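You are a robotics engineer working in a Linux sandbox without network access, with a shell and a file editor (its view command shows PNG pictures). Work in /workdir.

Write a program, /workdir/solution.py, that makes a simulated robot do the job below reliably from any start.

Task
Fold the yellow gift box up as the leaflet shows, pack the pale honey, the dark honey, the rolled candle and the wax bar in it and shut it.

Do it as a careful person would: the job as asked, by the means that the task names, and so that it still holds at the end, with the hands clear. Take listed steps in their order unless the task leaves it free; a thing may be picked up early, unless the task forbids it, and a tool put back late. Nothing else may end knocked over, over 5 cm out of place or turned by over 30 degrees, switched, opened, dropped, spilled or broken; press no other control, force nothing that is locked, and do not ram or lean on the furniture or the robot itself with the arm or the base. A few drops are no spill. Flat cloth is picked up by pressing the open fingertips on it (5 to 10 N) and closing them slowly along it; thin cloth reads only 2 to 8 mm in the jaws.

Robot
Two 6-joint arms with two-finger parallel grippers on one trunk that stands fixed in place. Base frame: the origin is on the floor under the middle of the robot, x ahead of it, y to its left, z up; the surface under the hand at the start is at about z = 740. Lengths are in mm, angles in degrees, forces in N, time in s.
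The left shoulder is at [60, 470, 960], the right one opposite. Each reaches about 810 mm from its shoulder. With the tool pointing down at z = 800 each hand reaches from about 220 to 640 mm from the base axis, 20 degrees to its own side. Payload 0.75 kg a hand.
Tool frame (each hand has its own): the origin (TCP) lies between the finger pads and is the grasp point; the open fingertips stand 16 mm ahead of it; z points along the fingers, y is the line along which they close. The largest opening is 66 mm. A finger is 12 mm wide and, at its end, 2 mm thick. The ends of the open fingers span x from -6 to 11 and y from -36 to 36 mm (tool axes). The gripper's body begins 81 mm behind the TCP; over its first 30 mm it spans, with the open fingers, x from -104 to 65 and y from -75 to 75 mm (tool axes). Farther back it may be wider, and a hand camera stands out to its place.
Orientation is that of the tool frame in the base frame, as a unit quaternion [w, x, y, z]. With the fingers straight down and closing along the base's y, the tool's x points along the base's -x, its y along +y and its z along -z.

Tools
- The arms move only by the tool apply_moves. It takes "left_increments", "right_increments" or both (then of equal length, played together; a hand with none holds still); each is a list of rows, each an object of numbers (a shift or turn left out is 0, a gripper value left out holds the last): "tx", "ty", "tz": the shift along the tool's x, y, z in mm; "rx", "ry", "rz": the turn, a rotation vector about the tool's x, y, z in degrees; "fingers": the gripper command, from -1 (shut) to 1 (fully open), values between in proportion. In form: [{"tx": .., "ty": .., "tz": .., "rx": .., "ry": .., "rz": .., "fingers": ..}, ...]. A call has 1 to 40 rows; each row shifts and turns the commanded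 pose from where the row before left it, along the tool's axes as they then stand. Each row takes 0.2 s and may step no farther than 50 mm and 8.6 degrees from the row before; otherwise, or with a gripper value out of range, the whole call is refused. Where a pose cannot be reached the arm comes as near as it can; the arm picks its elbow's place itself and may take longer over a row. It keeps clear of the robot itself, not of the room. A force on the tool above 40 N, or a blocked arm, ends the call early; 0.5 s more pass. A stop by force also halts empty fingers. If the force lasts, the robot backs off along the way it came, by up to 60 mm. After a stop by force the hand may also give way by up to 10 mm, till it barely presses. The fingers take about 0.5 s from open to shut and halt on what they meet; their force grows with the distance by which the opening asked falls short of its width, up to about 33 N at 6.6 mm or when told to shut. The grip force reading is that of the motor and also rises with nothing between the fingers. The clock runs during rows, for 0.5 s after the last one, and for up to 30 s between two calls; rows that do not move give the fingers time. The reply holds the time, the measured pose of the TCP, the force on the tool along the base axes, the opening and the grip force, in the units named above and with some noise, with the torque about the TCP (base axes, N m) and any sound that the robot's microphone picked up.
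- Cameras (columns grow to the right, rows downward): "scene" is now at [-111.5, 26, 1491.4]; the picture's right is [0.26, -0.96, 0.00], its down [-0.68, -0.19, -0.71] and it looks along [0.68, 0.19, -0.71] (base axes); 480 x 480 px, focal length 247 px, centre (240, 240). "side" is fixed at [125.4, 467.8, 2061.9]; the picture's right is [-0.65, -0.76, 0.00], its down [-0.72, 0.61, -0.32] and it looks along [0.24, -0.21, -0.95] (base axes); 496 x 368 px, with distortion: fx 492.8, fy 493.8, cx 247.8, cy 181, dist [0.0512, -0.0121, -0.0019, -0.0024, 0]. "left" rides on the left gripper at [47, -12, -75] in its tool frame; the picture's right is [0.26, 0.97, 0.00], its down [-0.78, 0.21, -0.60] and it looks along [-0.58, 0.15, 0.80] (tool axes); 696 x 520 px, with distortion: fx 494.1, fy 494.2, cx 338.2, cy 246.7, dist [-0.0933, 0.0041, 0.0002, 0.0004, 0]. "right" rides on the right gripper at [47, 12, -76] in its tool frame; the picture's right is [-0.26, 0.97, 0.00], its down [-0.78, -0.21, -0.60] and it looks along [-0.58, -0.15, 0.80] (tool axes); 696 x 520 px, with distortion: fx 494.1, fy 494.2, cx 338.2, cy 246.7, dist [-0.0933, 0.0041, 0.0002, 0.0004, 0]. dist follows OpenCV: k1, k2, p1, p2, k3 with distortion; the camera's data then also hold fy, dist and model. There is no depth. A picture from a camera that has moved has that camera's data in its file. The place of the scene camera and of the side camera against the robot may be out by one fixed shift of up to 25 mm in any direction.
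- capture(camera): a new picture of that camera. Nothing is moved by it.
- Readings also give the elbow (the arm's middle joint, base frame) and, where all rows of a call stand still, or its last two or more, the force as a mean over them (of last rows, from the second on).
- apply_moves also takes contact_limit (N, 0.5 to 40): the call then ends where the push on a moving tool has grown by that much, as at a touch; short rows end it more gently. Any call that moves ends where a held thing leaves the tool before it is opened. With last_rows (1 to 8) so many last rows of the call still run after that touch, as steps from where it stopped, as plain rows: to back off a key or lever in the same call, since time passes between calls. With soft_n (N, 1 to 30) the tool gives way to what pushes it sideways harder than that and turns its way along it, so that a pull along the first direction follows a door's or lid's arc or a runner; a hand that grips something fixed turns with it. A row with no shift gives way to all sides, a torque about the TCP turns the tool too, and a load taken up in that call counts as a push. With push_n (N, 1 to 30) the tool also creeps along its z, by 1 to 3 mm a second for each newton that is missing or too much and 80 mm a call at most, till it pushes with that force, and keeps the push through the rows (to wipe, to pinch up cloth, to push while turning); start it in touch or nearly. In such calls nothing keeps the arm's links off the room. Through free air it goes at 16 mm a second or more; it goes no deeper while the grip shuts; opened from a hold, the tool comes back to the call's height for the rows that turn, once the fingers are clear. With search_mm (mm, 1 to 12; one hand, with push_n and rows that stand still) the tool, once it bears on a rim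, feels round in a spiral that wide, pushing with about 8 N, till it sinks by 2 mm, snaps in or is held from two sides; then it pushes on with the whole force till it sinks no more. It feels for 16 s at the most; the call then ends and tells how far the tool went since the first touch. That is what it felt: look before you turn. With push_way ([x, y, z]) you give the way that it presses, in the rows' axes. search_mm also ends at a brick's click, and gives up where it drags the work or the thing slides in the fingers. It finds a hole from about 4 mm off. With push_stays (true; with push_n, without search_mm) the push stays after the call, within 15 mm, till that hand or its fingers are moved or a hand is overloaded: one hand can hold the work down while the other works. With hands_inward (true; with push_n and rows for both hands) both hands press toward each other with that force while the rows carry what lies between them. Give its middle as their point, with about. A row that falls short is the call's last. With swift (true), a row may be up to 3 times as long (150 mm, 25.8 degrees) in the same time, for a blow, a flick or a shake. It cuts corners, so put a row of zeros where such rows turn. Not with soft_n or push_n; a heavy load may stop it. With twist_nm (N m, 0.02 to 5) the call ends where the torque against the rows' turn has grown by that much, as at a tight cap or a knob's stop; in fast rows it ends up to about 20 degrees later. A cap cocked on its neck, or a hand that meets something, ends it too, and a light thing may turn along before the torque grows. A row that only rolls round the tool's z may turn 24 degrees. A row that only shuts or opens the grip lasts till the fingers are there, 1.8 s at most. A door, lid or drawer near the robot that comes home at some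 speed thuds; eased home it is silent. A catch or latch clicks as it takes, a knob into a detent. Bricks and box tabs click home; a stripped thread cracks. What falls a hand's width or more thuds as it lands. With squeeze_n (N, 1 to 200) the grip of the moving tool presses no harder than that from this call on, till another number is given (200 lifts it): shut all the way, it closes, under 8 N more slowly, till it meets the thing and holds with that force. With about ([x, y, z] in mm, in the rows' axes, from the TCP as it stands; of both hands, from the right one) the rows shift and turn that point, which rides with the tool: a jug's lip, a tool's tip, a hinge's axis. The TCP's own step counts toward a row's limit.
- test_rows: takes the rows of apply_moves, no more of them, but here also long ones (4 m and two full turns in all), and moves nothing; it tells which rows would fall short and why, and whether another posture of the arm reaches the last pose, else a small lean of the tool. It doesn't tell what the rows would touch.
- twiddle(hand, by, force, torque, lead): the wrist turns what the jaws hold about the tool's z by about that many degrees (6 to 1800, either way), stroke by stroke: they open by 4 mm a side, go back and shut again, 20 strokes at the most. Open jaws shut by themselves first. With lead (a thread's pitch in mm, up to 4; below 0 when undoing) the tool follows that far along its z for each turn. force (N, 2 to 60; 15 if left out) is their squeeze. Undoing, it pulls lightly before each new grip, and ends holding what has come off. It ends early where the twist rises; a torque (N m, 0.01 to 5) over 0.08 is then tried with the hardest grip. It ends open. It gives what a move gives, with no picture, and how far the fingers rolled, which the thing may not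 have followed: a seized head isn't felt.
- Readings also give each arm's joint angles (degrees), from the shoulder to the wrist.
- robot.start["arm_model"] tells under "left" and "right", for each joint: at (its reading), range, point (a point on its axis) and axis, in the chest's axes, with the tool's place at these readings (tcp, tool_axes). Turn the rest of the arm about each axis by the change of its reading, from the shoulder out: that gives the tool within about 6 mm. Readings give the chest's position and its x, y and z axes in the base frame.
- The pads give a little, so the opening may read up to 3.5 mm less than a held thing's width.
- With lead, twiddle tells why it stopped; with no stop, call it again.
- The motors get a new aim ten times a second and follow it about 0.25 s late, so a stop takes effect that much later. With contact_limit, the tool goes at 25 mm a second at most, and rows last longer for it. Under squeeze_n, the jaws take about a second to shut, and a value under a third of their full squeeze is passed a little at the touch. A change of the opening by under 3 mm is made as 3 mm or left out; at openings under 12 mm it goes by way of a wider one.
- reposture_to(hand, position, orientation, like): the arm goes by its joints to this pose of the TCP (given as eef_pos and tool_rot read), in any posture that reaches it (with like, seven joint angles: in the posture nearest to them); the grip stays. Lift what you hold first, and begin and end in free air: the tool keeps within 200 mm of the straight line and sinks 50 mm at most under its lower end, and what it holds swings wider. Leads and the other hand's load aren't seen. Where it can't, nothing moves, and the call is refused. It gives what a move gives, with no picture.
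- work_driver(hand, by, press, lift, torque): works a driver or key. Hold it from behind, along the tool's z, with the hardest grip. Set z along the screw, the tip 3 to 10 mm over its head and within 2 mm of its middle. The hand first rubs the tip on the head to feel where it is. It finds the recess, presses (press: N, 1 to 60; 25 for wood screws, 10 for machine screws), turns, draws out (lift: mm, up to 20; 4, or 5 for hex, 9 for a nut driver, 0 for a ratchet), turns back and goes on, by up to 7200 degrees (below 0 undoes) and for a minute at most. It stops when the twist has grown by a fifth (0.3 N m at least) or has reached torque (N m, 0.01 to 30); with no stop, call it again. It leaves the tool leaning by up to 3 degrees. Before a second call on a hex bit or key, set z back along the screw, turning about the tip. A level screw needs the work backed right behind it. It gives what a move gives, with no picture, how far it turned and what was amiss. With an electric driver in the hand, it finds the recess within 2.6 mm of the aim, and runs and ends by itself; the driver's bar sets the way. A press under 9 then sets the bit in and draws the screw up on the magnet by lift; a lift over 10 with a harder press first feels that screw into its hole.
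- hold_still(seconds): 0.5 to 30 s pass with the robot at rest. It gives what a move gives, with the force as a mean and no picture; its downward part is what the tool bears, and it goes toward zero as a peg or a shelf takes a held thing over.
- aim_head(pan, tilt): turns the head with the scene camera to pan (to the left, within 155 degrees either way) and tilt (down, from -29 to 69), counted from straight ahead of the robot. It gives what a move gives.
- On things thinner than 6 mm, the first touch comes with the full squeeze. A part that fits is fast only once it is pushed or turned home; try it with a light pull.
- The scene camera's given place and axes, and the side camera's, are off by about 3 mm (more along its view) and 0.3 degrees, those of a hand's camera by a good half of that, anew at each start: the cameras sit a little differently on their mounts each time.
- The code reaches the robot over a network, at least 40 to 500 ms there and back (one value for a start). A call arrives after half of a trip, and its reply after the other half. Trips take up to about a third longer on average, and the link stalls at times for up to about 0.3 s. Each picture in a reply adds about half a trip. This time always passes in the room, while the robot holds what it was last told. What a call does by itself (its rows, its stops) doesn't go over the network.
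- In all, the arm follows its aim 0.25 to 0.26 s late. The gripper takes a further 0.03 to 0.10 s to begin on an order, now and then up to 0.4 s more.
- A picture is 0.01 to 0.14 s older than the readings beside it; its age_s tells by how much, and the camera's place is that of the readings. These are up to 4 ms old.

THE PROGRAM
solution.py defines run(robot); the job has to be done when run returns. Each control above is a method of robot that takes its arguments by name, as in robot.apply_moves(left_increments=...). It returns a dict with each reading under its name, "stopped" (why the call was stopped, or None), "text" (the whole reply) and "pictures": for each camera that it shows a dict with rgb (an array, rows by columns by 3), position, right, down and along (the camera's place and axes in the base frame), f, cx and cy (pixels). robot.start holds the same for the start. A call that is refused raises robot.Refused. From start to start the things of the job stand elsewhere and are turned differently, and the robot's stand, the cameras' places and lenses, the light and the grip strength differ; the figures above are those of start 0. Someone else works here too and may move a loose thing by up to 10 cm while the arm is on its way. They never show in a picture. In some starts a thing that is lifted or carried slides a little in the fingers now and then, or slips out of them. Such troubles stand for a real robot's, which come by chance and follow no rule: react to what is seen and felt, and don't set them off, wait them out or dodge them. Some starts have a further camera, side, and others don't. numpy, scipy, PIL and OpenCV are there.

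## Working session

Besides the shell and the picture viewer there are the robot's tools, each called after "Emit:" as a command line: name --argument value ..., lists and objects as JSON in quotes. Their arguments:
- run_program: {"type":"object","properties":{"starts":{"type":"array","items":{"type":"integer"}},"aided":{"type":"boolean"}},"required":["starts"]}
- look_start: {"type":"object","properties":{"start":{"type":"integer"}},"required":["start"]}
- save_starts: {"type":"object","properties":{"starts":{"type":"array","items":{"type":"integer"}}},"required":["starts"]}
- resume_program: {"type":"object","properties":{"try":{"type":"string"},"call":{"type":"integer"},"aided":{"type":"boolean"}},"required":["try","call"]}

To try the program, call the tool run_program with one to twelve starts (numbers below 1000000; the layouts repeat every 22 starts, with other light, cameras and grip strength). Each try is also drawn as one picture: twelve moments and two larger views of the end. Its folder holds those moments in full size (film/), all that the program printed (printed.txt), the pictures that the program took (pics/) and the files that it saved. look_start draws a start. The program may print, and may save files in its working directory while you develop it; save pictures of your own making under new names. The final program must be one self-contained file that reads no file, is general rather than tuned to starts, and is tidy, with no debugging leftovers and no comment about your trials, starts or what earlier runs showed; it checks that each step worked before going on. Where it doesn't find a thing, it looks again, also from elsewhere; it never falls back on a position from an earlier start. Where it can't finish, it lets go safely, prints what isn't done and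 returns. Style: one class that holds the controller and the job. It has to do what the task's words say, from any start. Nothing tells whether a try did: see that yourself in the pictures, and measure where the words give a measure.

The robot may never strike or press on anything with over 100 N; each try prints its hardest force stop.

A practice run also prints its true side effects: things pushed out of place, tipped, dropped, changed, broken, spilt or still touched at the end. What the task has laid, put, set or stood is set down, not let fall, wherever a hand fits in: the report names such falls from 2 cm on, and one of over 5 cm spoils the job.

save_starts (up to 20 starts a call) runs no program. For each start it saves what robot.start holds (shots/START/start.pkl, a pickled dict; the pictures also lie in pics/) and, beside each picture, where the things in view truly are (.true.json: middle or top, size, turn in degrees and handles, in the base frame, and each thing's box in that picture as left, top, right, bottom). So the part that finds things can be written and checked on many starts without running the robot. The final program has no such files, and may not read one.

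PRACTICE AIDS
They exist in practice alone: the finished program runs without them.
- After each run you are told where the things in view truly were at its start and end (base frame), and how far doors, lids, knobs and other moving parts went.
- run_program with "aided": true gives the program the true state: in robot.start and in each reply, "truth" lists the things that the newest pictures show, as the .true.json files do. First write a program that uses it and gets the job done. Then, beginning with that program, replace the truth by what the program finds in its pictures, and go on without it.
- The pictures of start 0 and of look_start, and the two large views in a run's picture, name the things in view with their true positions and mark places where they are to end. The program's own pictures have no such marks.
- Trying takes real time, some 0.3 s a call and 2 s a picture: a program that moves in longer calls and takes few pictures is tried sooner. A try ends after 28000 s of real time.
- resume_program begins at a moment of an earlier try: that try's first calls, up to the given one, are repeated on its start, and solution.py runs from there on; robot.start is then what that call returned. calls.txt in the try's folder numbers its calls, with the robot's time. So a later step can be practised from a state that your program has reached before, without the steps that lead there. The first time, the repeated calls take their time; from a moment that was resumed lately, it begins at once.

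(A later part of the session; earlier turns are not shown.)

```bash
cd /workdir && cat src/3_vision.py src/4_room.py
```

```text
# ---------------------------------------------------------------- seeing the box

# What the open fingers hide from the left hand's camera, as directions in that camera's frame.
FINGER_SHADOWS = [[(.5, .8), (.31, -.05), (.35, -.14), (1., .18), (1., .8)],
                  [(-.8, .8), (-.32, -.2), (-.32, -.31), (-1., -.3), (-1., .8)]]
WARM_GREY = np.float32([1.02, 1, .95])
JITTER_SPREAD = np.r_[[.7] * 3, [.15] * 3]
LOOSE = {"x": 50, "y": 50, "yaw": 20}


def project(view, points):
    """The pixels at which points of the base frame appear."""
    x, y, z = np.moveaxis(apply(invert(view.camera), points), -1, 0)
    x, y = x / np.maximum(z, 1), y / np.maximum(z, 1)
    k1, k2, p1, p2, k3 = view.distortion
    r = np.minimum(x * x + y * y, 2)
    gain = 1 + k1 * r + k2 * r ** 2 + k3 * r ** 3
    bent = [x * gain + 2 * p1 * x * y + p2 * (r + 2 * x * x), y * gain + p1 * (r + 2 * y * y) + 2 * p2 * x * y]
    return np.clip(np.stack(bent, -1) * view.focal + view.centre, -3000, 3000)


def sample(image, pixels):
    """The image's values between its pixels; 0 outside it."""
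    rows = pixels.astype(np.float32).reshape(-1, pixels.shape[-2], 2)
    return cv2.remap(image, rows, None, cv2.INTER_LINEAR).reshape(pixels.shape[:-1] + image.shape[2:])


def camera_pose(picture):
    axes = np.array([picture["right"], picture["down"], picture["along"]]).T
    return frame(Rotation.from_matrix(axes).as_matrix(), picture["position"])


def make_view(picture, arm=None, q=None):
    """A picture with its camera, how yellow it is, and where it shows card (1), none (-1) or only the robot (0).

    Its `gold` is its yellow tint together with the white gleams on the jars' lids.
    """
    rgb = picture["rgb"].astype(np.float32)
    cast = np.median(np.vstack([rgb[(rgb.min(2) > .6 * rgb.max(2)) & (rgb.max(2) > 90)], np.ones((500, 3), np.float32)]), 0)
    rgb *= cast[1] / cast * WARM_GREY
    yellow = np.maximum(np.minimum(rgb[..., 0], 1.15 * rgb[..., 1]) - rgb[..., 2], 0)
    view = SimpleNamespace(
        rgb=rgb, yellow=cv2.GaussianBlur(yellow, (0, 0), .8), camera=camera_pose(picture), arm=arm, q=q,
        focal=np.array([picture["f"], picture.get("fy", picture["f"])]), centre=np.array([picture["cx"], picture["cy"]]),
        distortion=np.array(picture.get("dist", [0] * 5), float), jitter=np.zeros(6))
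    hidden = np.zeros(yellow.shape, np.uint8)
    if arm is None:
        hidden[rgb.max(2) < 85] = 1
    else:
        for shadow in FINGER_SHADOWS:
            points = 100 * np.c_[np.array(shadow) * (-arm.sign, 1), np.ones(len(shadow))]
            cv2.fillPoly(hidden, [project(view, apply(view.camera, points)).astype(np.int32)], 1)
        mount_camera(view)
        deck = lattice(range(0, 186, 5), range(-100, 700, 5), [TABLE_Z + 93])
        for spot, depth in zip(project(view, deck).astype(int).tolist(), apply(invert(view.camera), deck)[:, 2]):
            cv2.circle(hidden, spot, int(2000 / max(depth, 50)), 1, -1)
        hidden = cv2.dilate(hidden, np.ones((25, 25), np.uint8))
    hidden[:4] = hidden[-4:] = hidden[:, :4] = hidden[:, -4:] = 1
    view.open = 1 - hidden.astype(np.float32)
    view.tint = yellow / (rgb.max(2) + 30)
    _, patches, sizes, _ = cv2.connectedComponentsWithStats((picture["rgb"][..., :2].min(2) > 244).astype(np.uint8))
    view.gold = np.maximum(view.tint, np.float32(.55) * (sizes[patches, 4] < (.16 * picture["f"]) ** 2) * (arm is not None))
    view.card = np.clip((view.tint - .37) / .1, -1, 1) * view.open
    return view


def mount_camera(view):
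    errors = view.arm.errors
    mount = view.arm.mount @ nudge(errors[9:12] + view.jitter[:3], errors[12:] + view.jitter[3:])
    view.camera = tip_at(view.arm, view.q) @ invert(TIP) @ mount


def silhouette(view, poses, scale=1):
    corners = [apply(pose, panel.corners) for pose, panel in zip(poses, PANELS.values())]
    pixels = ((project(view, np.vstack(corners)) + .5) / scale - .5) * 8
    mask = np.zeros(np.array(view.card.shape) // scale, np.uint8)
    for outline in np.split(pixels.astype(np.int32), np.cumsum([len(c) for c in corners])[:-1]):
        cv2.fillConvexPoly(mask, outline, 1, shift=3)
    return mask


def climb(score, start, steps, rounds):
    """A pattern search for the nearest peak of a score; the steps are halved from round to round."""
    best, top = np.array(start, float), score(start)
    moves = np.vstack([np.diag(steps), -np.diag(steps)]).astype(float)
    for _ in range(rounds):
        improved = True
        while improved:
            improved = False
            for move in moves:
                value = score(best + move)
                if value > top:
                    best, top, improved = best + move, value, True
        moves /= 2
    return best, top


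def overlay(views, state):
    """The box moved on the table to where it best covers the yellow in the views."""
    shape = panel_poses(dict(state, x=0, y=0, yaw=0))
    small = [cv2.resize(view.card, None, fx=.25, fy=.25, interpolation=cv2.INTER_AREA) for view in views]

    def score(place):
        poses = on_table(place) @ shift(z=-TABLE_Z) @ shape
        return sum((card * silhouette(view, poses, 4)).sum() for view, card in zip(views, small))

    place, _ = climb(score, [state[key] for key in STATE[:3]], (8, 8, 4), 4)
    return {**state, **dict(zip(STATE, place))}


def expected_edges(view, state):
    """The points at which the yellow should end in the view, each with the way in which it ends."""
    poses = panel_poses(state)
    eye = view.camera[:3, 3]
    axes, origins = poses[EDGE_PANEL, :3, :3], poses[EDGE_PANEL, :3, 3]
    middle = np.einsum("nij,nj->ni", axes[..., :2], EDGES[:, 1:3]) + axes[..., 2] * CARD / 2 + origins
    outward = np.einsum("nij,nj->ni", axes[..., :2], EDGES[:, 3:5])
    facing = axes[..., 2] * np.sign(((eye - middle) * axes[..., 2]).sum(1))[:, None]
    near, far = middle + facing * CARD / 2, middle - facing * CARD / 2
    pixel, far_pixel, along, out = project(view, np.array([near, far, near + np.cross(facing, outward), near + outward]))
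    normal = unit((along - pixel) @ [[0, -1], [1, 0]])
    normal *= np.sign(((out - pixel) * normal).sum(1))[:, None]
    band = ((far_pixel - pixel) * normal).sum(1)
    cover = silhouette(view, poses)
    backed = sample(cover, pixel + normal * (np.maximum(band, 0) + 3.5)[:, None]) > 0
    seen = sample(view.open, pixel) > .9
    for number, (pose, panel) in enumerate(zip(poses, PANELS.values())):
        start, stop = (apply(shift(z=-CARD / 2) @ invert(pose), points) for points in (eye, near))
        behind = np.flatnonzero(seen & (stop[:, 2] * start[2] < 0) & (EDGE_PANEL != number))
        crossing = start + (stop[behind] - start) * (start[2] / (start[2] - stop[behind, 2]))[:, None]
        seen[behind] = (crossing[:, :2] @ panel.outward.T > panel.reach + 2).any(1) | (norm(crossing - stop[behind]) < 3)
    kind = EDGES[:, 5]
    front = seen & (~backed | (kind == 2) | (kind == 1) & (band > 1))
    rear = seen & backed & (kind == 1) & (band > 1.5)
    return SimpleNamespace(
        panel=np.r_[EDGE_PANEL[front], EDGE_PANEL[rear]], point=np.r_[near[front], far[rear]], poses=poses, cover=cover,
        pixel=np.r_[pixel[front], far_pixel[rear]], normal=np.r_[normal[front], -normal[rear]],
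        weight=np.where(np.r_[kind[front], kind[rear]] > 0, 1, .3))


def edge_strength(view, edges, offsets):
    """How sharply (0 to 1) the yellow ends at these distances from each expected edge."""
    spots = edges.pixel[:, None] + edges.normal[:, None] * offsets[:, None]
    along = edges.normal[:, None] @ [[0, -1], [1, 0]]
    inside, outside = (sum(sample(view.yellow, spots + edges.normal[:, None] * step + along * slide)
                           for slide in (-2.5, 0, 2.5)) / 3 for step in (-1.2, 1.2))
    return np.maximum(inside - outside, 0) / 130 * (sample(view.open, spots) > .9)


def match_score(view, state):
    """Grows with each expected edge and face that shows, and falls with each that doesn't."""
    edges = expected_edges(view, state)
    if not len(edges.panel):
        return 0
    strength = edge_strength(view, edges, np.arange(-2, 2.1)).max(1)
    return (edges.weight * (np.minimum(strength / .3, 1) - .45)).sum() + (view.card * edges.cover).sum() / 150


def match_edges(view, state, radius):
    """Notes in the view where each expected edge is really seen, within a radius in pixels."""
    view.edges = edges = expected_edges(view, state)
    edges.local = np.einsum("nji,nj->ni", edges.poses[edges.panel, :3, :3], edges.point - edges.poses[edges.panel, :3, 3])
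    edges.found = np.zeros(len(edges.panel), bool)
    if len(edges.panel):
        offsets = np.arange(-radius, radius + .1, .5)
        strength = edge_strength(view, edges, offsets)
        best = (np.sqrt(strength) * (1 - .4 * (offsets / max(radius, 8)) ** 2)).argmax(1)
        edges.found = (strength[np.arange(len(best)), best] > .12) & (abs(offsets[best]) < radius)
        edges.pixel = edges.pixel + edges.normal * offsets[best, None]


def twist(axis, pivot=None):
    """The motion of a degree about an axis through a pivot or, without one, of a millimetre along it."""
    return np.r_[0, 0, 0, axis] if pivot is None else np.radians(np.r_[axis, np.cross(pivot, axis)])


def adjust(views, state, guess, spread, tolerance, jitter=1., calibrate=False):
    """One robust Gauss-Newton step on the matched edges.

    It moves the box's state, held to a guess by its spread, each view's own jitter and, when calibrating, the
    errors of the arm that took the views.
    """
    arm, poses, count = views[0].arm, panel_poses(state), len(STATE)
    creases = [twist(pose[:3, :3] @ panel.axis, apply(pose, panel.pivot)) for pose, panel in zip(poses, PANELS.values())]
    scale = np.r_[[spread.get(key, 0) for key in STATE], ERROR_SPREAD * calibrate, np.tile(JITTER_SPREAD * jitter, len(views))]
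    away = np.concatenate([[state[key] - guess[key] for key in STATE], arm.errors] + [view.jitter for view in views])
    matrix, pull = np.eye(len(scale)), -away * (scale > 0) / np.maximum(scale, 1e-9)
    for number, view in enumerate(views):
        edges, camera = view.edges, view.camera
        points = np.einsum("nij,nj->ni", poses[edges.panel, :3, :3], edges.local) + poses[edges.panel, :3, 3]
        misses = ((project(view, points + np.array([0 * X, X, Y, Z])[:, None]) - edges.pixel) * edges.normal).sum(2)
        edges.miss, slope = misses[0], (misses[1:] - misses[0]).T
        _, pivots, axes = chain(arm, view.q + arm.errors[:6])
        mount = [twist(axis) for axis in camera[:3, :3].T] + [twist(axis, camera[:3, 3]) for axis in camera[:3, :3].T]
        body = [twist(axis, pivot) for axis, pivot in zip(axes, pivots)] + [twist(X), twist(Y), twist(Z)]
        lever = np.c_[np.cross(points, slope), slope]
        rows = np.zeros((len(points), len(scale)))
        rows[:, :count] = lever @ np.array([twist(X), twist(Y)] + creases).T * MOVED_BY[edges.panel]
        rows[:, count:count + 15] = -lever @ np.array(body + mount).T
        rows[:, count + 15 + 6 * number:count + 21 + 6 * number] = rows[:, count + 9:count + 15]
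        rows *= scale
        weight = edges.found * edges.weight / (1 + (edges.miss / tolerance) ** 2) ** 2 / (2 * tolerance ** 2)
        matrix += rows.T @ (rows * weight[:, None])
        pull -= rows.T @ (weight * edges.miss)
    step = np.linalg.solve(matrix, pull) * scale
    arm.errors = arm.errors + step[count:count + 15]
    for view, change in zip(views, step[count + 15:].reshape(-1, 6)):
        view.jitter = view.jitter + change
        mount_camera(view)
    return {key: state[key] + change for key, change in zip(STATE, step)}


def refine(views, state, guess, spread, radii, jitter=1.):
    for radius in radii:
        for view in views:
            match_edges(view, state, radius)
        for _ in range(2):
            state = adjust(views, state, guess, spread, radius / 2, jitter)
    return state


def fit_box(views, before, changes, locked):
    """The box's state in the views, after an attempt to bring some creases to the angles given in `changes`.

    It also gives the least lead in score that the angles found for those creases have over much different ones.
    """
    def score(option):
        return sum(match_score(view, option) for view in views)

    bent = [crease for crease in CREASES if crease in changes or before[crease] > 15 and crease not in locked]
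    spread = {**dict.fromkeys(CREASES, 1.5), **dict.fromkeys(bent, 5), **dict.fromkeys(changes, 15), **LOOSE}
    options = []
    for part in (1, .5, 0) if changes else [0]:
        guess = {**before, **{crease: before[crease] + part * (angle - before[crease]) for crease, angle in changes.items()}}
        rough = overlay(views, guess)
        starts = [guess] + [dict(rough, x=rough["x"] + x, y=rough["y"] + y) for x, y in lattice((-18, -9, 0, 9), (-8, 0, 8))]
        options += [refine(views, start, guess, spread, (14, 8, 5), jitter=0) for start in starts]
    state, lead = max(options, key=score), np.inf
    for crease in bent:
        aim = changes.get(crease, before[crease])
        angles = np.r_[state[crease], np.arange(max(min(before[crease], aim) - 20, -4), max(before[crease], aim) + 20, 2.)]
        scores = np.array([score({**state, crease: angle}) - min(abs(angle - aim) / 5, 2) for angle in angles])
        state[crease] = angles[scores.argmax()]
        if crease in changes:
            lead = min(lead, scores.max() - scores[abs(angles - state[crease]) > 18].max())
    return refine(views, state, {**before, **{crease: state[crease] for crease in bent}}, spread, (6, 4, 3)), lead


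def support(views):
    """How many of the expected edge points were seen in their place, and what share that is."""
    good = np.concatenate([view.edges.found & (abs(view.edges.miss) < 2) for view in views])
    return good.sum(), good.sum() / max(len(good), 1)


# ---------------------------------------------------------------- seeing the room

BOARD, BOARD_SPOTS = 8, lattice((-40, 40), (-50, 50), [0])
LEAFLET_LEAN, LEAFLET_WIDTH, LEAFLET_DEPTH, LEAFLET_HEIGHT = 36, 420, 193, 265
MAP_X, MAP_Y = np.arange(0, 1000, 5), np.arange(-700, 900, 5)
MAP = lattice(MAP_X, MAP_Y, [TABLE_Z]).reshape(len(MAP_X), len(MAP_Y), 3)


def find_pattern(image, outlines):
    """The place on the map at which flat shapes cover an image's high values best, and how well they do."""
    image, best = np.pad(image, 62), (None, -np.inf)
    for yaw in range(-180, 180, 3):
        shape = np.zeros((125, 125), np.float32)
        for outline in outlines:
            cv2.fillConvexPoly(shape, (apply(turn(Z, yaw), outline)[:, 1::-1] / 5 + 62).round().astype(np.int32), 1)
        agreement = cv2.matchTemplate(image, 2 * shape - cv2.dilate(shape, np.ones((7, 7))), cv2.TM_CCORR) / shape.sum()
        i, j = np.unravel_index(agreement.argmax(), agreement.shape)
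        best = max(best, (np.array([MAP_X[i], MAP_Y[j], yaw], float), agreement[i, j]), key=lambda option: option[1])
    return best


def find_blank(view):
    return find_pattern(sample(view.card, project(view, MAP)), [panel.corners for panel in PANELS.values()])


def yellow_spots(view):
    """A map of how much each place looks like a small yellow thing that stands free."""
    tint = sample(view.gold, project(view, MAP + 35 * Z))
    return cv2.blur(tint, (5, 5)) - cv2.medianBlur((255 * tint).astype(np.uint8), 17) / np.float32(255) * 1.5


def find_board(view):
    """The place of the board, told by the four things on it, and how clearly the three faintest of them show."""
    spots = yellow_spots(view)
    places = lattice(MAP_X[::2], MAP_Y[::2], range(0, 180, 10))
    cells = (apply(on_table(places), BOARD_SPOTS)[..., 1::-1] - (MAP_Y[0], MAP_X[0])) / 5
    scores = np.sort(sample(spots, cells.reshape(100, -1, 2)).reshape(-1, 4))[:, :3].mean(1)
    return places[scores.argmax()], scores.max()


def standing(place):
    """The pose of a thing whose foot is at a place (x, y, yaw, height over the table)."""
    return shift(z=place[3]) @ on_table(place[:3])


def outline_match(views, name, place, bands):
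    """What share of the outline of a thing's yellow part shows, tested at these distances in pixels to either side."""
    total = shown = 0
    for view in views:
        hull = cv2.convexHull(project(view, apply(standing(place), GOODS[name].solid)).astype(np.float32))[:, 0]
        hull = np.vstack([hull, hull[:1]])
        run = np.r_[0, np.cumsum(norm(np.diff(hull, axis=0)))]
        points = np.stack([np.interp(np.linspace(0, run[-1], 60, endpoint=False), run, values) for values in hull.T], 1)
        normals = unit((np.roll(points, -1, 0) - np.roll(points, 1, 0)) @ [[0, -1], [1, 0]])
        inside, outside = (sample(view.gold, points + way * normals * np.reshape(bands, (-1, 1, 1))) for way in (-1, 1))
        seen = sample(view.open, points)
        total, shown = total + (np.tanh(5 * (inside - outside)) * seen).mean(), shown + seen.mean()
    return total / max(shown, .9)


def match_good(views, name, spot):
    """The place near a spot at which a thing matches best, on the board or on the table, and how well."""
    matches = []
    for yaw, height in lattice((0, 60, 120) if name == "wax bar" else [0], (0, BOARD)):
        place = np.r_[spot[:2], yaw, height]
        for bands, step in ((3, 7, 12), 6), ((1.5, 3), 1):
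            place, score = climb(lambda at: outline_match(views, name, at, bands), place, step * np.array([1, 1, 2, 0]), 3)
        matches.append((place, score))
    return max(matches, key=lambda match: match[1])


def glass_shade(views, place):
    """How bright (0 to 1) the side of a jar is."""
    points = apply(standing(place), drum(18, (14, 18, 22, 26)))
    shades = [[0]]
    for view in views:
        pixels = project(view, points[unit(points[:, :2] - place[:2]) @ unit(view.camera[:2, 3] - place[:2]) > .5])
        shades.append(sample(view.rgb[..., 1], pixels)[sample(view.open, pixels) > .9])
    return np.percentile(np.concatenate(shades), 30) / 255


def find_goods(views, names, middle):
    """The places of those of the named things that the views show round a point."""
    spots = np.max([yellow_spots(view) for view in views], 0)
    peaks = MAP[(spots > .1) & (spots == cv2.dilate(spots, np.ones((11, 11)))) & (norm(MAP[..., :2] - middle[:2]) < 220)]
    matches = [[match_good(views, name, peak) for peak in peaks] for name in names]
    merits = [[max(score, .53) + glass_shade(views, place) * {"pale honey": .1, "dark honey": -.1}.get(name, 0) * (score > .53)
               for place, score in row] for name, row in zip(names, matches)]
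    pairs = zip(*linear_sum_assignment(np.array(merits), maximize=True))
    return {names[row]: matches[row][column][0] for row, column in pairs if matches[row][column][1] > .53}


def board_under(goods, guess):
    """The place of the board that puts most of the goods on their spots."""
    def nearness(place):
        spots = apply(on_table(place), BOARD_SPOTS)[:, :2]
        return -sum(np.log(25 + norm(spots - good[:2]).min() ** 2) for good in goods.values())

    return max((climb(nearness, guess + (0, 0, yaw), (8, 8, 8), 4) for yaw in range(0, 180, 30)), key=lambda peak: peak[1])[0]


def leaflet_likeness(views, places, pitch):
    """How well a leaflet, white with three rows of three yellow drawings, fits the views with its foot at each place."""
    across, up = lattice(np.arange(-200, 201, pitch), np.arange(5, 280, pitch)).T
    aside, above = abs(wrap(across * 360 / 135)) * 135 / 360, abs(wrap((up - 49) * 360 / 92)) * 92 / 360
    drawn = np.where(up < 95, (aside / 53) ** 3 + (above / 34) ** 3 < 1, .6 * (np.hypot(aside / 31, above / 36) < 1))
    points = apply(on_table(places), np.c_[up * sin(LEAFLET_LEAN), across, up * cos(LEAFLET_LEAN)])
    total = shown = 0
    for view in views:
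        tint, seen = (sample(image, project(view, points)) for image in (view.tint, view.open))
        count = seen.sum(-1, keepdims=True) + 1e-6
        a, b = (seen * (values - (values * seen).sum(-1, keepdims=True) / count) for values in (tint, drawn))
        total = total + count[..., 0] * (a * b).sum(-1) / np.sqrt((a * a + 1e-3 * seen).sum(-1) * (b * b).sum(-1) + 1e-6)
        shown = shown + count[..., 0]
    return total / (shown + .15 * len(drawn))


def find_leaflet(view):
    places = lattice(np.arange(400, 950, 20), np.arange(-300, 700, 20), np.arange(-45, 46, 15))
    scores = np.concatenate([leaflet_likeness([view], part, 20) for part in np.array_split(places, 20)])
    peaks = [climb(lambda place: leaflet_likeness([view], place, 10), places[index], (8, 8, 4), 3)
             for index in np.argsort(-scores)[:12]]
    return max(peaks, key=lambda peak: peak[1])


def find_table(view, inside):
    """The outline of the part of the table that the view shows round a point on it, as rows (nx, ny, offset)."""
    rgb, card = (sample(image, project(view, MAP)) for image in (view.rgb, view.card))
    grey = (rgb.min(2) > .72 * rgb.max(2)) & (rgb.max(2) > 95)
    top = cv2.morphologyEx((grey | (card > 0)).astype(np.uint8), cv2.MORPH_CLOSE, np.ones((3, 3)))
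    top = cv2.morphologyEx(top * (MAP[..., 0] > 230), cv2.MORPH_OPEN, np.ones((7, 7)))
    labels = cv2.connectedComponents(top)[1]
    label = np.bincount(labels[(norm(MAP[..., :2] - inside) < 150) & (top > 0)]).argmax()
    return ConvexHull(MAP[labels == label][:, :2]).equations


def clearance(room, points):
    """How far each point keeps from the leaflet, the goods, their board, the robot's deck and the left arm's foot."""
    height = points[..., 2] - TABLE_Z
    deck = np.maximum(points[..., 0] - 185, np.maximum(height - 93, 40 - height))
    foot = np.maximum(norm(points[..., :2] - (60, 470)) - 90, 40 - height)
    behind, across, _ = np.moveaxis(apply(invert(on_table(room.leaflet)), points), -1, 0)
    leaflet = np.max([height * sin(LEAFLET_LEAN) - behind * cos(LEAFLET_LEAN), -behind, behind - LEAFLET_DEPTH,
                      abs(across) - LEAFLET_WIDTH / 2, height - LEAFLET_HEIGHT], 0)
    gaps = [deck, foot, leaflet] + [np.maximum(norm(points[..., :2] - place[:2]) - 22, 2 * (height - place[3] - 39))
                                    for place in room.goods.values()]
    if room.board is not None:
        beside = (abs(apply(invert(on_table(room.board)), points)[..., :2]) - (80, 100)).max(-1)
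        gaps.append(np.maximum(beside, 5 * (height - BOARD)))
    return np.min(gaps, 0)
```

```bash
cd /workdir && cat src/dev.py src/truth.py; echo ----; cat mk full.txt keep sm lg dryjob.txt; echo ----; cat dry.py; ls; ls runs | tail -20
```

```text
import pickle,glob,traceback,time,copy
np.set_printoptions(precision=1,suppress=True,linewidth=200)
_out=[]
def say(*a): _out.append(' '.join(map(str,a))); open('out.txt','w').write('\n'.join(_out)+'\n')
class Count:
    def __init__(s,r): s.r=r; s.start=r.start; s.Refused=r.Refused; s.n=0; s.hook=None
    def __getattr__(s,a):
        def f(**k):
            r=getattr(s.r,a)(**k); s.n+=1; return r
        return f
class Dev(GiftBoxJob):
    verbose=0
    def __init__(s,robot,run=None,n=0):
        s.done=0; s.tr=[]
        r=Count(robot); s.log=[]; s.saves={}; s.T={}; s.things={}; s.t0=time.time()
        if run: s.__dict__.update(pickle.loads(pickle.load(open(glob.glob(f'/workdir/*/{run}/states.pkl')[0],'rb'))[n])); s.robot=r; s.reply=robot.start; r.n=n
        else: super().__init__(r)
    def save(s,tag=''):
        vs=[a.views for a in(s.left,s.right)]
        for a in(s.left,s.right): a.views=[SimpleNamespace(**{k:x for k,x in v.__dict__.items() if k not in('rgb','yellow','open','tint','card')}) for v in a.views]
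        s.saves[s.robot.n]=pickle.dumps({k:v for k,v in s.__dict__.items() if k not in('robot','reply','log','saves','t0','verbose','survey')}); s.left.views,s.right.views=vs
        pickle.dump(s.saves,open('states.pkl','wb'))
        if tag: say(f"#{s.robot.n} {tag} t={s.reply['clock']:.0f}")
    def truth(s):
        t=s.reply.get('truth',[]); s.things.update({x['name']:x for x in t}); return true_state(t,s.state['yaw'])
    def capture(s,camera):
        p=super().capture(camera); T=s.truth(); s.T.update(T)
        s.log.append(dict(n=s.robot.n,cam=camera,pic=dict(p,rgb=cv2.imencode('.webp',p['rgb'],[cv2.IMWRITE_WEBP_QUALITY,101])[1]),q=s.read_joints(s.arm),T=dict(s.T),things=dict(s.things),seen=[x['name'] for x in s.reply.get('truth',[])],state=dict(s.state),changes=dict(s.changes),locked=set(s.locked),
            arm=SimpleNamespace(**{**s.arm.__dict__,'views':[]}),room=copy.deepcopy(s.room),stack=[f.name for f in traceback.extract_stack()][-8:-1]))
        pickle.dump(s.log[-1],open(f'pic{s.robot.n:04d}.pkl','wb')); return p
    def rep(s,tag=''):
        T=s.truth(); ch={k:v for k,v in T.items() if k in CREASES and abs(v-s.T.get(k,0))>1.5}; s.T.update(ch); b=''
        if 'x' in T: b=f"box{apply(invert(s.box),[T['x'],T['y'],s.things['yellow gift box']['centre'][2]]).round().astype(int)}{T['yaw']-s.state['yaw']:.0f}/{s.things['yellow gift box']['tilt']}"
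        say(s.robot.n,tag,s.aimed()[:3,3].round().astype(int),'e',(s.reached()-s.aimed())[:3,3],'F',(s.box[:3,:3].T@s.reply[s.arm.name+'_force']).round().astype(int),'w',s.width,b,' '.join(f'{SHORT[k]}={v:.0f}' for k,v in ch.items()))
    def call(s,control,**k):
        try: super().call(control,**k)
        except RuntimeError as e: s.rep('STOP '+str(e)[:100]); raise
        ex=[l for l in s.reply['text'].split('\n') if l and not l.startswith(('left','right','clock','chest','head','stop'))]
        if ex: say(s.robot.n,*ex)
        s.rep([f.name for f in traceback.extract_stack() if f.name not in('call','play','go')][-1])
    def look(s):
        ch=list(s.changes); n=len(s.log)
        try: super().look()
        finally:
            T=s.T; d=[s.state[k]-T.get(k,0) for k in STATE[:3]]
            say('LOOK',len(s.log)-n,s.place,'d',np.array(d),*[f'{SHORT[k]}={s.state[k]:.0f}/{T.get(k,0):.0f}' for k in CREASES if k in ch or T and abs(s.state[k]-T.get(k,0))>6])
    def look_at_goods(s,*a):
        try: super().look_at_goods(*a)
        finally: say('GOODS',s.arm.name,*[f"{k[:4]} {v} d{v[:2]-s.things[k]['centre'][:2] if k in s.things else ''}" for k,v in s.room.goods.items() if k in a[1]])
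    def better_place(s,name,grips):
        p=super().better_place(name,grips); say('PLACE',name,s.place,'->',p,s.merits(STAGES[name],np.array([s.place,p]))); return p
    def work(s,first=None,last=99):
        steps=sum(s.plan().values(),[])
        for i in range(s.done if first is None else first,min(last+1,len(steps))):
            f,*a=steps[i]; s.done=i; s.save(f'step{i} {f.__name__}{a}')
            def g(*a):
                try: return f(*a)
                except RuntimeError as e: say('FAIL',f.__name__,a,str(e)[:90]); s.save(); raise
            if i==0: s.survey=g
            try: s.insist(g,*a)
            finally: s.__dict__.pop('survey',0)
        s.done=i+1; s.save('END')
def run(robot):
    try: job(robot)
    except Exception as e: say('HALT',[l.strip() for l in traceback.format_exc().split('\n') if '^^' not in l][-2:-7:-1] if type(e) is not RuntimeError else e)
SHORT={'front':'fw','back':'bw','lid':'lid','tuck':'tuck','x':'x','y':'y','yaw':'yaw'}
for _s,_k in((1,'l'),(-1,'r')): SHORT.update({(n,_s):_k+a for n,a in(('front ear','fe'),('back ear','be'),('wing','lw'),('outer','ow'),('top','wt'),('inner','iw'))})
LONG={v:k for k,v in SHORT.items()}
def true_state(things,yaw=0):
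    sh=lambda k:{'lid':'lid','tuck flap':'tuck'}.get(k,''.join(w[0] for w in k.split()))
    t={sh(t['name'].replace('yellow gift box ','')) if 'gift box ' in t['name'] else t['name']:t for t in things}
    s={LONG[k]:v['now'] for k,v in t.items() if 'now' in v and k in LONG}; b=t.get('yellow gift box')
    if b:
        A=[(0,0)]; B=[b['centre'][:2]]
        for n,p in{'row':(0,-93.3),'low':(0,93.3),'fw':(-56.5,0),'bw':(56.5,0)}.items():
            if n in t and 'pivot' in t[n]: A.append(p); B.append(t[n]['pivot'][:2])
        A=np.array(A,float);B=np.array(B); a=A-A.mean(0);q=B-B.mean(0); y=yaw+(b['yaw']+90-yaw+90)%180-90
        y=atan2((a[:,0]*q[:,1]-a[:,1]*q[:,0]).sum()+4e3*sin(y),(a*q).sum()+4e3*cos(y)); p=B.mean(0)-spin(2,y)[:2,:2]@A.mean(0); s.update(x=p[0],y=p[1],yaw=y)
    return s
----
cd /workdir; cat src/[0-9]*.py src/truth.py src/dev.py - > solution.py; python3 -m pyflakes solution.py 2>/dev/null | grep -i undefined; python3 -c "import runpy; runpy.run_path('solution.py')"
ATTEMPTS=3
def job(robot): Dev(robot).work()
for d in /workdir/runs/$1_*; do t=/workdir/data/$(basename $d); mkdir -p $t; cp -n $d/*.pkl $d/out.txt $t/; done
#!/bin/bash
# summary of runs: ./sm NNN [pattern]
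for d in /workdir/runs/$1_*; do echo "== $(basename $d): $(grep '^#' $d/out.txt | tail -1)"; grep -E "${2:-FAIL|HALT}" $d/out.txt | sed 's/  */ /g' | cut -c1-${3:-150}; done
#!/bin/bash
# ./lg NNN start from to
awk -v a=$3 -v b=$4 '{if($1 ~ /^[0-9]+$/) n=$1; if(n>=a&&n<=b) print}' /workdir/data/$1_start$2/out.txt | grep -vE "^[0-9]+ (${5:-travel|reposture})" | sed 's/  */ /g; s/\[ /[/g; s/stopped in //; s/; the commanded pose is now the [a-z]*//' | cut -c1-150
class Dry(Dev):
    def survey(s):
        r=pickle.load(open('/workdir/data/rooms.pkl','rb'))[s.robot.r.lay]; s.truth(); s.low=(99,); s.pl=[]
        s.state.update(zip(STATE,r['box'])); s.room.leaflet=r['leaflet']; s.room.table=r['table']
        s.room.goods={k:np.r_[s.things[k]['centre'][:2],s.things[k]['yaw'],8] for k in GOODS if k in s.things}; s.room.board=board_under(s.room.goods,np.r_[np.mean(list(s.room.goods.values()),0)[:2],0]) if not r['board'] else np.r_[r['board']['centre'][:2],r['board']['yaw']]
        for a in s.right,s.left:
            with s.using(a): s.park()
        with s.using(s.right): s.look_at_goods(0,list(GOODS),s.room.board); s.park()
    def snapshot(s): pass
    def save(s,tag=''): pass
    def look(s): s.photograph(apply(s.box,(0,0,20)),390); s.state=s.expected; s.changes={}
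    def look_at_goods(s,n,w,near): [s.photograph(np.r_[near[:2],770],250+35*len(w),a) for a in(45,-45)]
    def rep(s,tag=''): s.clicked=True
    @property
    def width(s): return 38 if s.arm.fingers<-.9 and {'take','set_down'}&{f.name for f in traceback.extract_stack()} else super().width
    def better_place(s,name,grips):
        p=super().better_place(name,grips); s.pl.append('%.0f,%.0f,%.0f'%tuple(p) if (p!=s.place).any() else 'm%.0f|'%s.merits(STAGES[name],p[None])[0]); return p
    def bring_nearer(s,n): super().bring_nearer(n); s.pl.append('R'+n[0])
    def play(s,ps,*a,**k):
        r=SimpleNamespace(leaflet=s.room.leaflet,board=None,goods={})
        P=np.vstack([apply(tip_at(s.arm,q),HAND_CORNERS) for q in ps]); P=P[(P[:,0]>200)|(P[:,2]<950)]; c=clearance(r,P); s.low=min(s.low,(round(c.min()),s.done,P[c.argmin()].astype(int).tolist())); super().play(ps,*a,**k)
def say(*a): _out.append(' '.join(map(str,a)))
def job(robot):
    j=Dry(robot)
    try: j.work()
    finally: say('DRY',' '.join(j.pl),j.low,*[l for l in _out if l.startswith('FAIL')][:2],'\n')
----
import sys,pickle,os,runpy,json,glob
from lib3 import *
class Refused(Exception): pass
g=runpy.run_path('/workdir/solution.py')
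class Mock:
    Refused=Refused; seen=0
    def __init__(s,n):
        s.start=pickle.load(open(f'/workdir/shots/{n}/start.pkl','rb')); s.st=dict(s.start); s.k={h:Kin(s.start,h) for h in('left','right')}
        s.c={h:tool(s.start,h) for h in s.k}; s.n=0; s.lay=n
        s.st['truth']=s.start['truth']=[t for f in glob.glob(f'/workdir/shots/{n}/pics/*.true.json') for t in json.load(open(f))['things']]; s.st['text']=''
    def apply_moves(s,**k):
        s.n+=1; s.st['clock']+=.8
        for h in s.k:
            for i,r in enumerate(k.get(h+'_increments',[])):
                t=[r.get(a,0) for a in('tx','ty','tz')]; w=[r.get(a,0) for a in('rx','ry','rz')]; s.st['clock']+=.2
                if np.linalg.norm(t)>50 or np.linalg.norm(w)>8.6: print('STEP',s.n,h,i,t,w)
                s.c[h]=s.c[h]@T(rv(w),t); q,e=s.k[h].ik(s.c[h],joints(s.st,h)); s.st[h+'_joint angles']=list(np.insert(q,2,0))
                if e>0 and s.n!=s.seen: s.seen=s.n; print('REACH',s.lay,s.n,h,i,q,round(e),[f.name for f in __import__('traceback').extract_stack()][-9:-4])
                if 'fingers' in r: s.st[h+'_gripper_width']=max(2,33*(1+r['fingers']))
            M=s.c[h]; s.st[h+'_eef_pos']=list(M[:3,3]); s.st[h+'_tool_rot']=list(np.roll(Rot.from_matrix(M[:3,:3]).as_quat(),1))
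        return dict(s.st)
    def reposture_to(s,hand,position,orientation,like):
        s.n+=1; s.st['clock']+=3; M=s.c[hand]=T(qR(orientation),position); s.st[hand+'_joint angles']=like; s.st[hand+'_eef_pos']=position; s.st[hand+'_tool_rot']=orientation; return dict(s.st)
    def __getattr__(s,a):
        def f(**k): s.n+=1; s.st['clock']+=k.get('seconds',0)+.4; return dict(s.st)
        return f
os.makedirs('/tmp/dry',exist_ok=True); os.chdir('/tmp/dry')
for n in eval(sys.argv[1]) if len(sys.argv)>1 else [0]:
    m=Mock(n); g['_out'].clear(); g['run'](m); print(n,'ok',m.n,round(m.st['clock']),*[l for l in g['_out'] if l.startswith(('HALT','DRY'))],end='; ')
data
dry.py
dryjob.txt
full.txt
job.txt
keep
lay.py
ld.py
lg
lib0.py
lib1.py
lib2.py
lib3.py
man.py
man_old.py
mk
mk.sh
ov.py
p2.sh
pics
plot.py
poses.pkl
pr.sh
runs
seg.py
shots
show.py
sm
solution.py
src
start0
t1.py
t10.py
t11.py
t12.py
t13.py
t14.py
t15.py
t16.py
t17.py
t18.py
t2.py
t3.py
t4.py
t5.py
t6.py
t7.py
t8.py
t9.py
tb.py
u1.py
u2.py
u3.py
u4.py
u5.py
u6.py
v
092_start0
093_start0
094_start0
095_start0
096_start0
097_start1
097_start11
097_start12
097_start15
097_start6
097_start7
098_start0
098_start1
098_start11
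098_start15
098_start6
099_start11
099_start14
099_start19
099_start9
```

```bash
cd /workdir && for s in 9 11 14 19; do echo == $s; ./lg 099 $s 243 300 | head -60; done
```

```text
== 9
243 seat_back [26 91 46] e [1. 1.4 1.1] F [0 -1 1] w 1.8 box[11 5 1]5/0 lbe=84 low=34 bw=87
244 grip [26 91 46] e [0.5 2.1 1.3] F [0 -1 -3] w 29.8 box[11 5 1]5/0 lbe=75 bw=83
245 seat_back [-11 92 93] e [-0.6 0.5 -1.3] F [6 1 -4] w 29.8 box[11 5 1]5/0 
LOOK 1 [463.2 348.9 -11.2] d [-8.6 -6.9 -0.5]
#249 step14 lock_side[1] t=544
251 settle [-8 189 68] e [1. 1.1 -1. ] F [0 0 -2] w 31.8 box[8 5 1]0/0 
252 settle [-8 189 68] e [-0.1 -1.3 0.6] F [6 6 -4] w 31.8 box[8 4 2]1/0 
253 grip [-8 189 68] e [-0.5 -1.5 0.8] F [6 6 -5] w 0.0 box[8 3 1]2/0 low=32
FAIL lock_side (1,) the fingers hold 0.0 mm instead of the card
254 grip [-8 189 68] e [-0.8 -2.1 0.7] F [7 6 -5] w 30.0 box[8 3 1]2/0 low=25
255 let_go [-20 210 95] e [0.3 0.5 -0.5] F [1 -1 -5] w 30.0 box[8 3 1]2/0 low=33
LOOK 1 [463.5 343.8 -10.4] d [-8.3 -6.3 -0.4]
261 settle [-8 193 62] e [-0.4 -0. -0.4] F [6 5 -6] w 32.0 box[7 5 1]1/0 bw=82
262 grip [-8 193 62] e [-0.7 -0.7 0.1] F [6 6 -6] w 0.0 box[8 4 1]2/0 low=28
FAIL lock_side (1,) the fingers hold 0.0 mm instead of the card
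263 grip [-8 193 62] e [-0.7 -0.7 0.1] F [4 4 -5] w 30.0 box[7 4 1]2/0 low=22
264 let_go [-20 216 87] e [0.8 0. 0.2] F [0 -1 -5] w 30.0 box[7 5 1]1/0 low=33
LOOK 1 [463.7 339.8 -9.7] d [-8.2 -7.2 -0.7]
270 settle [-8 193 62] e [-0.2 0. 0.3] F [1 0 -2] w 32.0 box[8 5 2]1/0 
271 grip [-8 193 62] e [-0.4 -0.3 0.1] F [2 2 -2] w 0.0 box[8 4 1]1/0 low=28
FAIL lock_side (1,) the fingers hold 0.0 mm instead of the card
HALT the fingers hold 0.0 mm instead of the card
== 11
LOOK 1 [457.6 331.5 -13.2] d [9.5 3.4 0.2]
#244 step14 lock_side[1] t=581
246 settle [-8 180 80] e [0.2 -1.4 -1.3] F [6 7 -4] w 31.8 box[-8 -6 1]-0/0 
247 settle [-8 180 80] e [-0.3 -0.9 -0.8] F [-1 -1 -5] w 31.8 box[-8 -6 1]-0/0 
248 grip [-8 180 80] e [-0.9 -0.3 -0.5] F [-3 -3 0] w 1.9 box[-9 -6 2]0/0 
249 lock_side [-8 51 94] e [0.3 0.3 0.3] F [-6 4 4] w 1.9 box[-9 -3 2]-0/0 liw=22 lwt=36 low=90 lfe=90 lbe=91 bw=79
250 lock_side [-8 38 67] e [1.2 -0. 1.9] F [6 -4 -3] w 24.5 box[-8 -4 1]-1/0 lwt=58
251 stroke [-8 35 66] e [0.5 -0.5 1.9] F [8 -2 -2] w 24.5 box[-8 -4 1]0/0 lwt=66
252 stroke [-8 36 73] e [-0.2 -0.1 -0.1] F [-7 -2 3] w 27.0 box[-9 -5 1]0/0 liw=20 lwt=74 low=87 lbe=89
253 stroke [-8 49 70] e [-0.4 -0.1 -0.3] F [-5 -2 4] w 0.0 box[-9 -7 1]-0/0 liw=17 lwt=77
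254 stroke [-8 47 70] e [-0.8 -0. -1.3] F [-7 2 3] w 0.0 box[-10 -8 1]0/0 lwt=79 lfe=88 low=83
255 stroke [-8 75 85] e [-0.6 -1.3 0.7] F [8 -3 -2] w 63.9 box[-9 -11 1]0/0 
256 stroke [-8 80 62] e [-1. -0.6 -0.8] F [-7 -3 3] w 63.9 box[-10 -11 1]0/0 low=82
257 stroke [-8 66 63] e [0.9 1.2 1.2] F [6 1 -2] w 45.6 box[-9 -15 1]0/0 low=86
258 stroke [-8 60 54] e [1.9 2.1 1.3] F [1 2 7] w 43.0 box[-7 -17 1]0/0 lwt=76 liw=32 low=90 lfe=90 lbe=98 bw=81
259 stroke [-8 55 46] e [1.9 1.9 2.4] F [2 3 7] w 39.8 box[-7 -23 1]0/0 liw=48 lfe=92 lbe=96
260 stroke [-8 81 35] e [2.9 -0.3 2. ] F [2 0 6] w 25.5 box[-8 -7 1]-1/0 lwt=73 liw=80 lfe=90 lbe=92
261 stroke [-8 80 20] e [-0.8 -0.9 0.6] F [1 1 5] w 28.2 box[-10 -7 1]-1/0 liw=86 low=89 lbe=89
262 stroke [-8 85 20] e [-0. -0.9 -1.4] F [-5 -2 3] w 19.4 box[-9 -7 1]-1/0 liw=95
263 stroke [-8 88 21] e [-1. -0.7 -1.6] F [-6 -1 1] w 15.3 box[-10 -6 2]-1/1 liw=100
264 STOP row 2 (left hand): the held thing left the tool o [-10 88 22] e [0. 0. 0.] F [0 0 0] w 14.3 box[-9 -4 3]-0/1 liw=108 lwt=66
FAIL lock_side (1,) row 2 (left hand): the held thing left the tool
265 grip [-10 88 22] e [1. -0.4 0.6] F [2 0 1] w 29.8 box[-10 2 2]-2/0 liw=92 lwt=64
266 let_go [-20 91 60] e [-6.5 -1.8 -11.7] F [7 0 -5] w 29.8 box[-23 6 15]1/7 
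269 heard: thud
LOOK 4 [453.1 312. -13.2] d [111.3 -197.8 18.8] bw=82/74 low=42/49 lwt=0/46 liw=0/58 row=38/45
LOOK 4 [453.1 312. -13.2] d [111.3 -197.8 18.8] bw=82/74 low=42/49 lwt=0/46 liw=0/58 row=38/45
HALT the box isn't seen as it should be
== 14
243 grip [45 99 53] e [-0.9 0.4 1. ] F [8 3 0] w 1.8 box[2 1 2]-0/0 
244 seat_back [23 90 43] e [3. -0. 3.3] F [5 -1 9] w 1.8 box[11 -4 2]5/0 lbe=85 low=23 bw=91
245 seat_back [26 91 46] e [1.7 1.4 2.6] F [-1 -1 -1] w 1.8 box[11 -4 2]6/0 lbe=83 low=31 bw=87
246 grip [26 91 46] e [1. 2.1 2.4] F [-1 1 -3] w 29.8 box[11 -4 1]6/0 lbe=74 bw=84
247 seat_back [-11 92 93] e [-0.1 0. -1.3] F [6 1 -4] w 29.8 box[11 -4 1]6/0 
LOOK 1 [466.9 408.7 -1.9] d [-2.4 -0.3 0.1]
#251 step14 lock_side[1] t=614
253 settle [-8 193 62] e [0.9 0.5 -0.4] F [5 6 -5] w 31.8 box[3 -1 1]0/0 
254 grip [-8 193 62] e [0.9 0.4 -0. ] F [7 6 -4] w 0.0 box[3 -2 1]1/0 low=28
FAIL lock_side (1,) the fingers hold 0.0 mm instead of the card
255 grip [-8 193 62] e [1. 0.3 0.2] F [5 6 -5] w 30.0 box[3 -2 1]1/0 low=22
256 let_go [-18 217 88] e [1.1 0.8 1.6] F [-1 -2 -5] w 30.0 box[3 -2 1]1/0 low=31
LOOK 1 [467.9 407.7 -1.4] d [-1.3 0.7 -0.4]
262 settle [-8 195 58] e [-0.2 -0.2 -1.3] F [-5 -5 2] w 32.0 box[2 -3 1]0/0 
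263 settle [-8 195 58] e [0.1 -0.4 0. ] F [5 5 -5] w 32.0 box[3 -3 1]0/0 
264 grip [-8 195 58] e [0.2 -0.3 0.5] F [5 6 -5] w 0.0 box[3 -3 1]0/0 low=27
FAIL lock_side (1,) the fingers hold 0.0 mm instead of the card
265 grip [-8 195 58] e [0.2 -0.4 0.5] F [4 5 -5] w 30.0 box[3 -3 1]0/0 low=20
266 let_go [-19 219 83] e [0.1 -0.1 0.9] F [-1 -2 -5] w 30.0 box[2 -3 1]0/0 low=30
LOOK 1 [468.7 403.6 -1.1] d [-1.5 -1.4 -0.1]
272 settle [-8 197 56] e [0.5 -0.6 -0.3] F [-5 -5 4] w 32.0 box[3 -4 2]0/0 
273 grip [-8 197 56] e [0.6 -0.6 -0.2] F [-1 -1 2] w 0.0 box[3 -4 1]1/0 low=25
FAIL lock_side (1,) the fingers hold 0.0 mm instead of the card
HALT the fingers hold 0.0 mm instead of the card
== 19
LOOK 1 [401.4 459.2 4.8] d [6.2 7.2 0.7]
#246 step14 lock_side[1] t=540
248 settle [-8 188 70] e [1.2 1.2 -1.7] F [1 0 -3] w 31.7 box[-6 -12 1]-0/0 
249 settle [-8 188 70] e [0.5 0.3 0.3] F [-1 0 -5] w 31.7 box[-6 -12 1]-0/0 
250 grip [-8 188 70] e [0.1 -0.1 1.4] F [0 -1 -1] w 1.8 box[-7 -12 1]-1/0 
251 lock_side [-8 51 94] e [1.9 12.3 12.5] F [-5 3 3] w 1.8 box[-6 -13 2]0/0 liw=15 lwt=42 lfe=86 low=76 lbe=86 fw=80 bw=78
252 lock_side [-8 51 94] e [2.2 -0.3 0.2] F [-4 4 5] w 1.8 box[-6 -13 2]-0/0 lwt=57
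253 lock_side [-8 38 67] e [1.2 -0.5 0.2] F [4 -3 -3] w 24.4 box[-6 -13 1]-0/0 liw=13 lwt=80
254 stroke [-8 35 66] e [2.3 -0.3 2.5] F [4 -4 0] w 24.4 box[-6 -14 1]-0/0 liw=17 low=78
255 stroke [-8 36 73] e [1.9 -0.7 0.9] F [-7 -3 5] w 26.9 box[-6 -13 1]-0/0 liw=25 lwt=76 lbe=88
256 stroke [-8 49 70] e [1.4 0.5 0.9] F [-5 -2 5] w 0.0 box[-7 -7 1]-1/0 liw=19 lwt=78 low=82
257 stroke [-8 47 70] e [1. 0.4 0.4] F [-6 2 4] w 0.0 box[-8 -5 1]-1/0 liw=21
258 stroke [-8 75 85] e [-0.4 0.3 0.3] F [3 0 -4] w 63.7 box[-9 -5 1]-1/0 
259 stroke [-8 80 62] e [1.5 1.3 -0. ] F [-6 -3 4] w 63.9 box[-7 -3 1]-1/0 lfe=88
260 stroke [-8 66 63] e [1.7 0.9 1.9] F [6 4 -2] w 44.6 box[-7 -17 1]-0/0 liw=18 low=86 lbe=89
261 stroke [-8 60 54] e [2.5 2.3 1.8] F [1 2 6] w 44.6 box[-6 -18 1]-0/0 lwt=73 liw=35 low=90 lfe=96 lbe=98 bw=80
262 stroke [-8 56 46] e [2.3 3.2 1.7] F [2 4 7] w 39.3 box[-6 -22 1]-0/0 lwt=71 liw=54 lfe=98
263 stroke [-8 82 35] e [0.7 2.9 0.4] F [2 2 5] w 24.6 box[-7 -5 1]-0/0 liw=87 lwt=69 lfe=92 lbe=92
264 stroke [-8 80 20] e [2.3 1.7 1.9] F [1 2 3] w 29.0 box[-8 -6 1]-1/0 liw=90 low=89 lfe=89 lbe=89
265 stroke [-8 85 20] e [1.1 0.8 -0.6] F [-6 -1 3] w 23.2 box[-9 -5 2]-2/0 liw=100 lwt=65
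266 stroke [-8 88 21] e [1.1 1.9 0.2] F [-5 -1 2] w 14.3 box[-7 -5 3]-1/1 liw=108
267 STOP row 6 (left hand): the held thing left the tool o [-5 91 24] e [0. 0. 0.] F [0 -1 -1] w 10.6 box[-3 -6 4]1/2 liw=116 bw=82
FAIL lock_side (1,) row 6 (left hand): the held thing left the tool
268 grip [-5 91 24] e [-1.9 -0. -0.6] F [0 0 0] w 29.9 box[-5 3 1]0/0 liw=94 lwt=61
269 let_go [-19 93 61] e [-4.2 -3. -9.3] F [6 1 -5] w 30.1 box[-15 7 16]3/9 
272 heard: thud
LOOK 3 [403. 439.3 4.8] d [92.7 -46.9 36.1] low=36/49 lwt=1/43 liw=1/64
LOOK 3 [403. 439.3 4.8] d [92.7 -46.9 36.1] low=36/49 lwt=1/43 liw=1/64
HALT the arm can't bring its camera to the work
```

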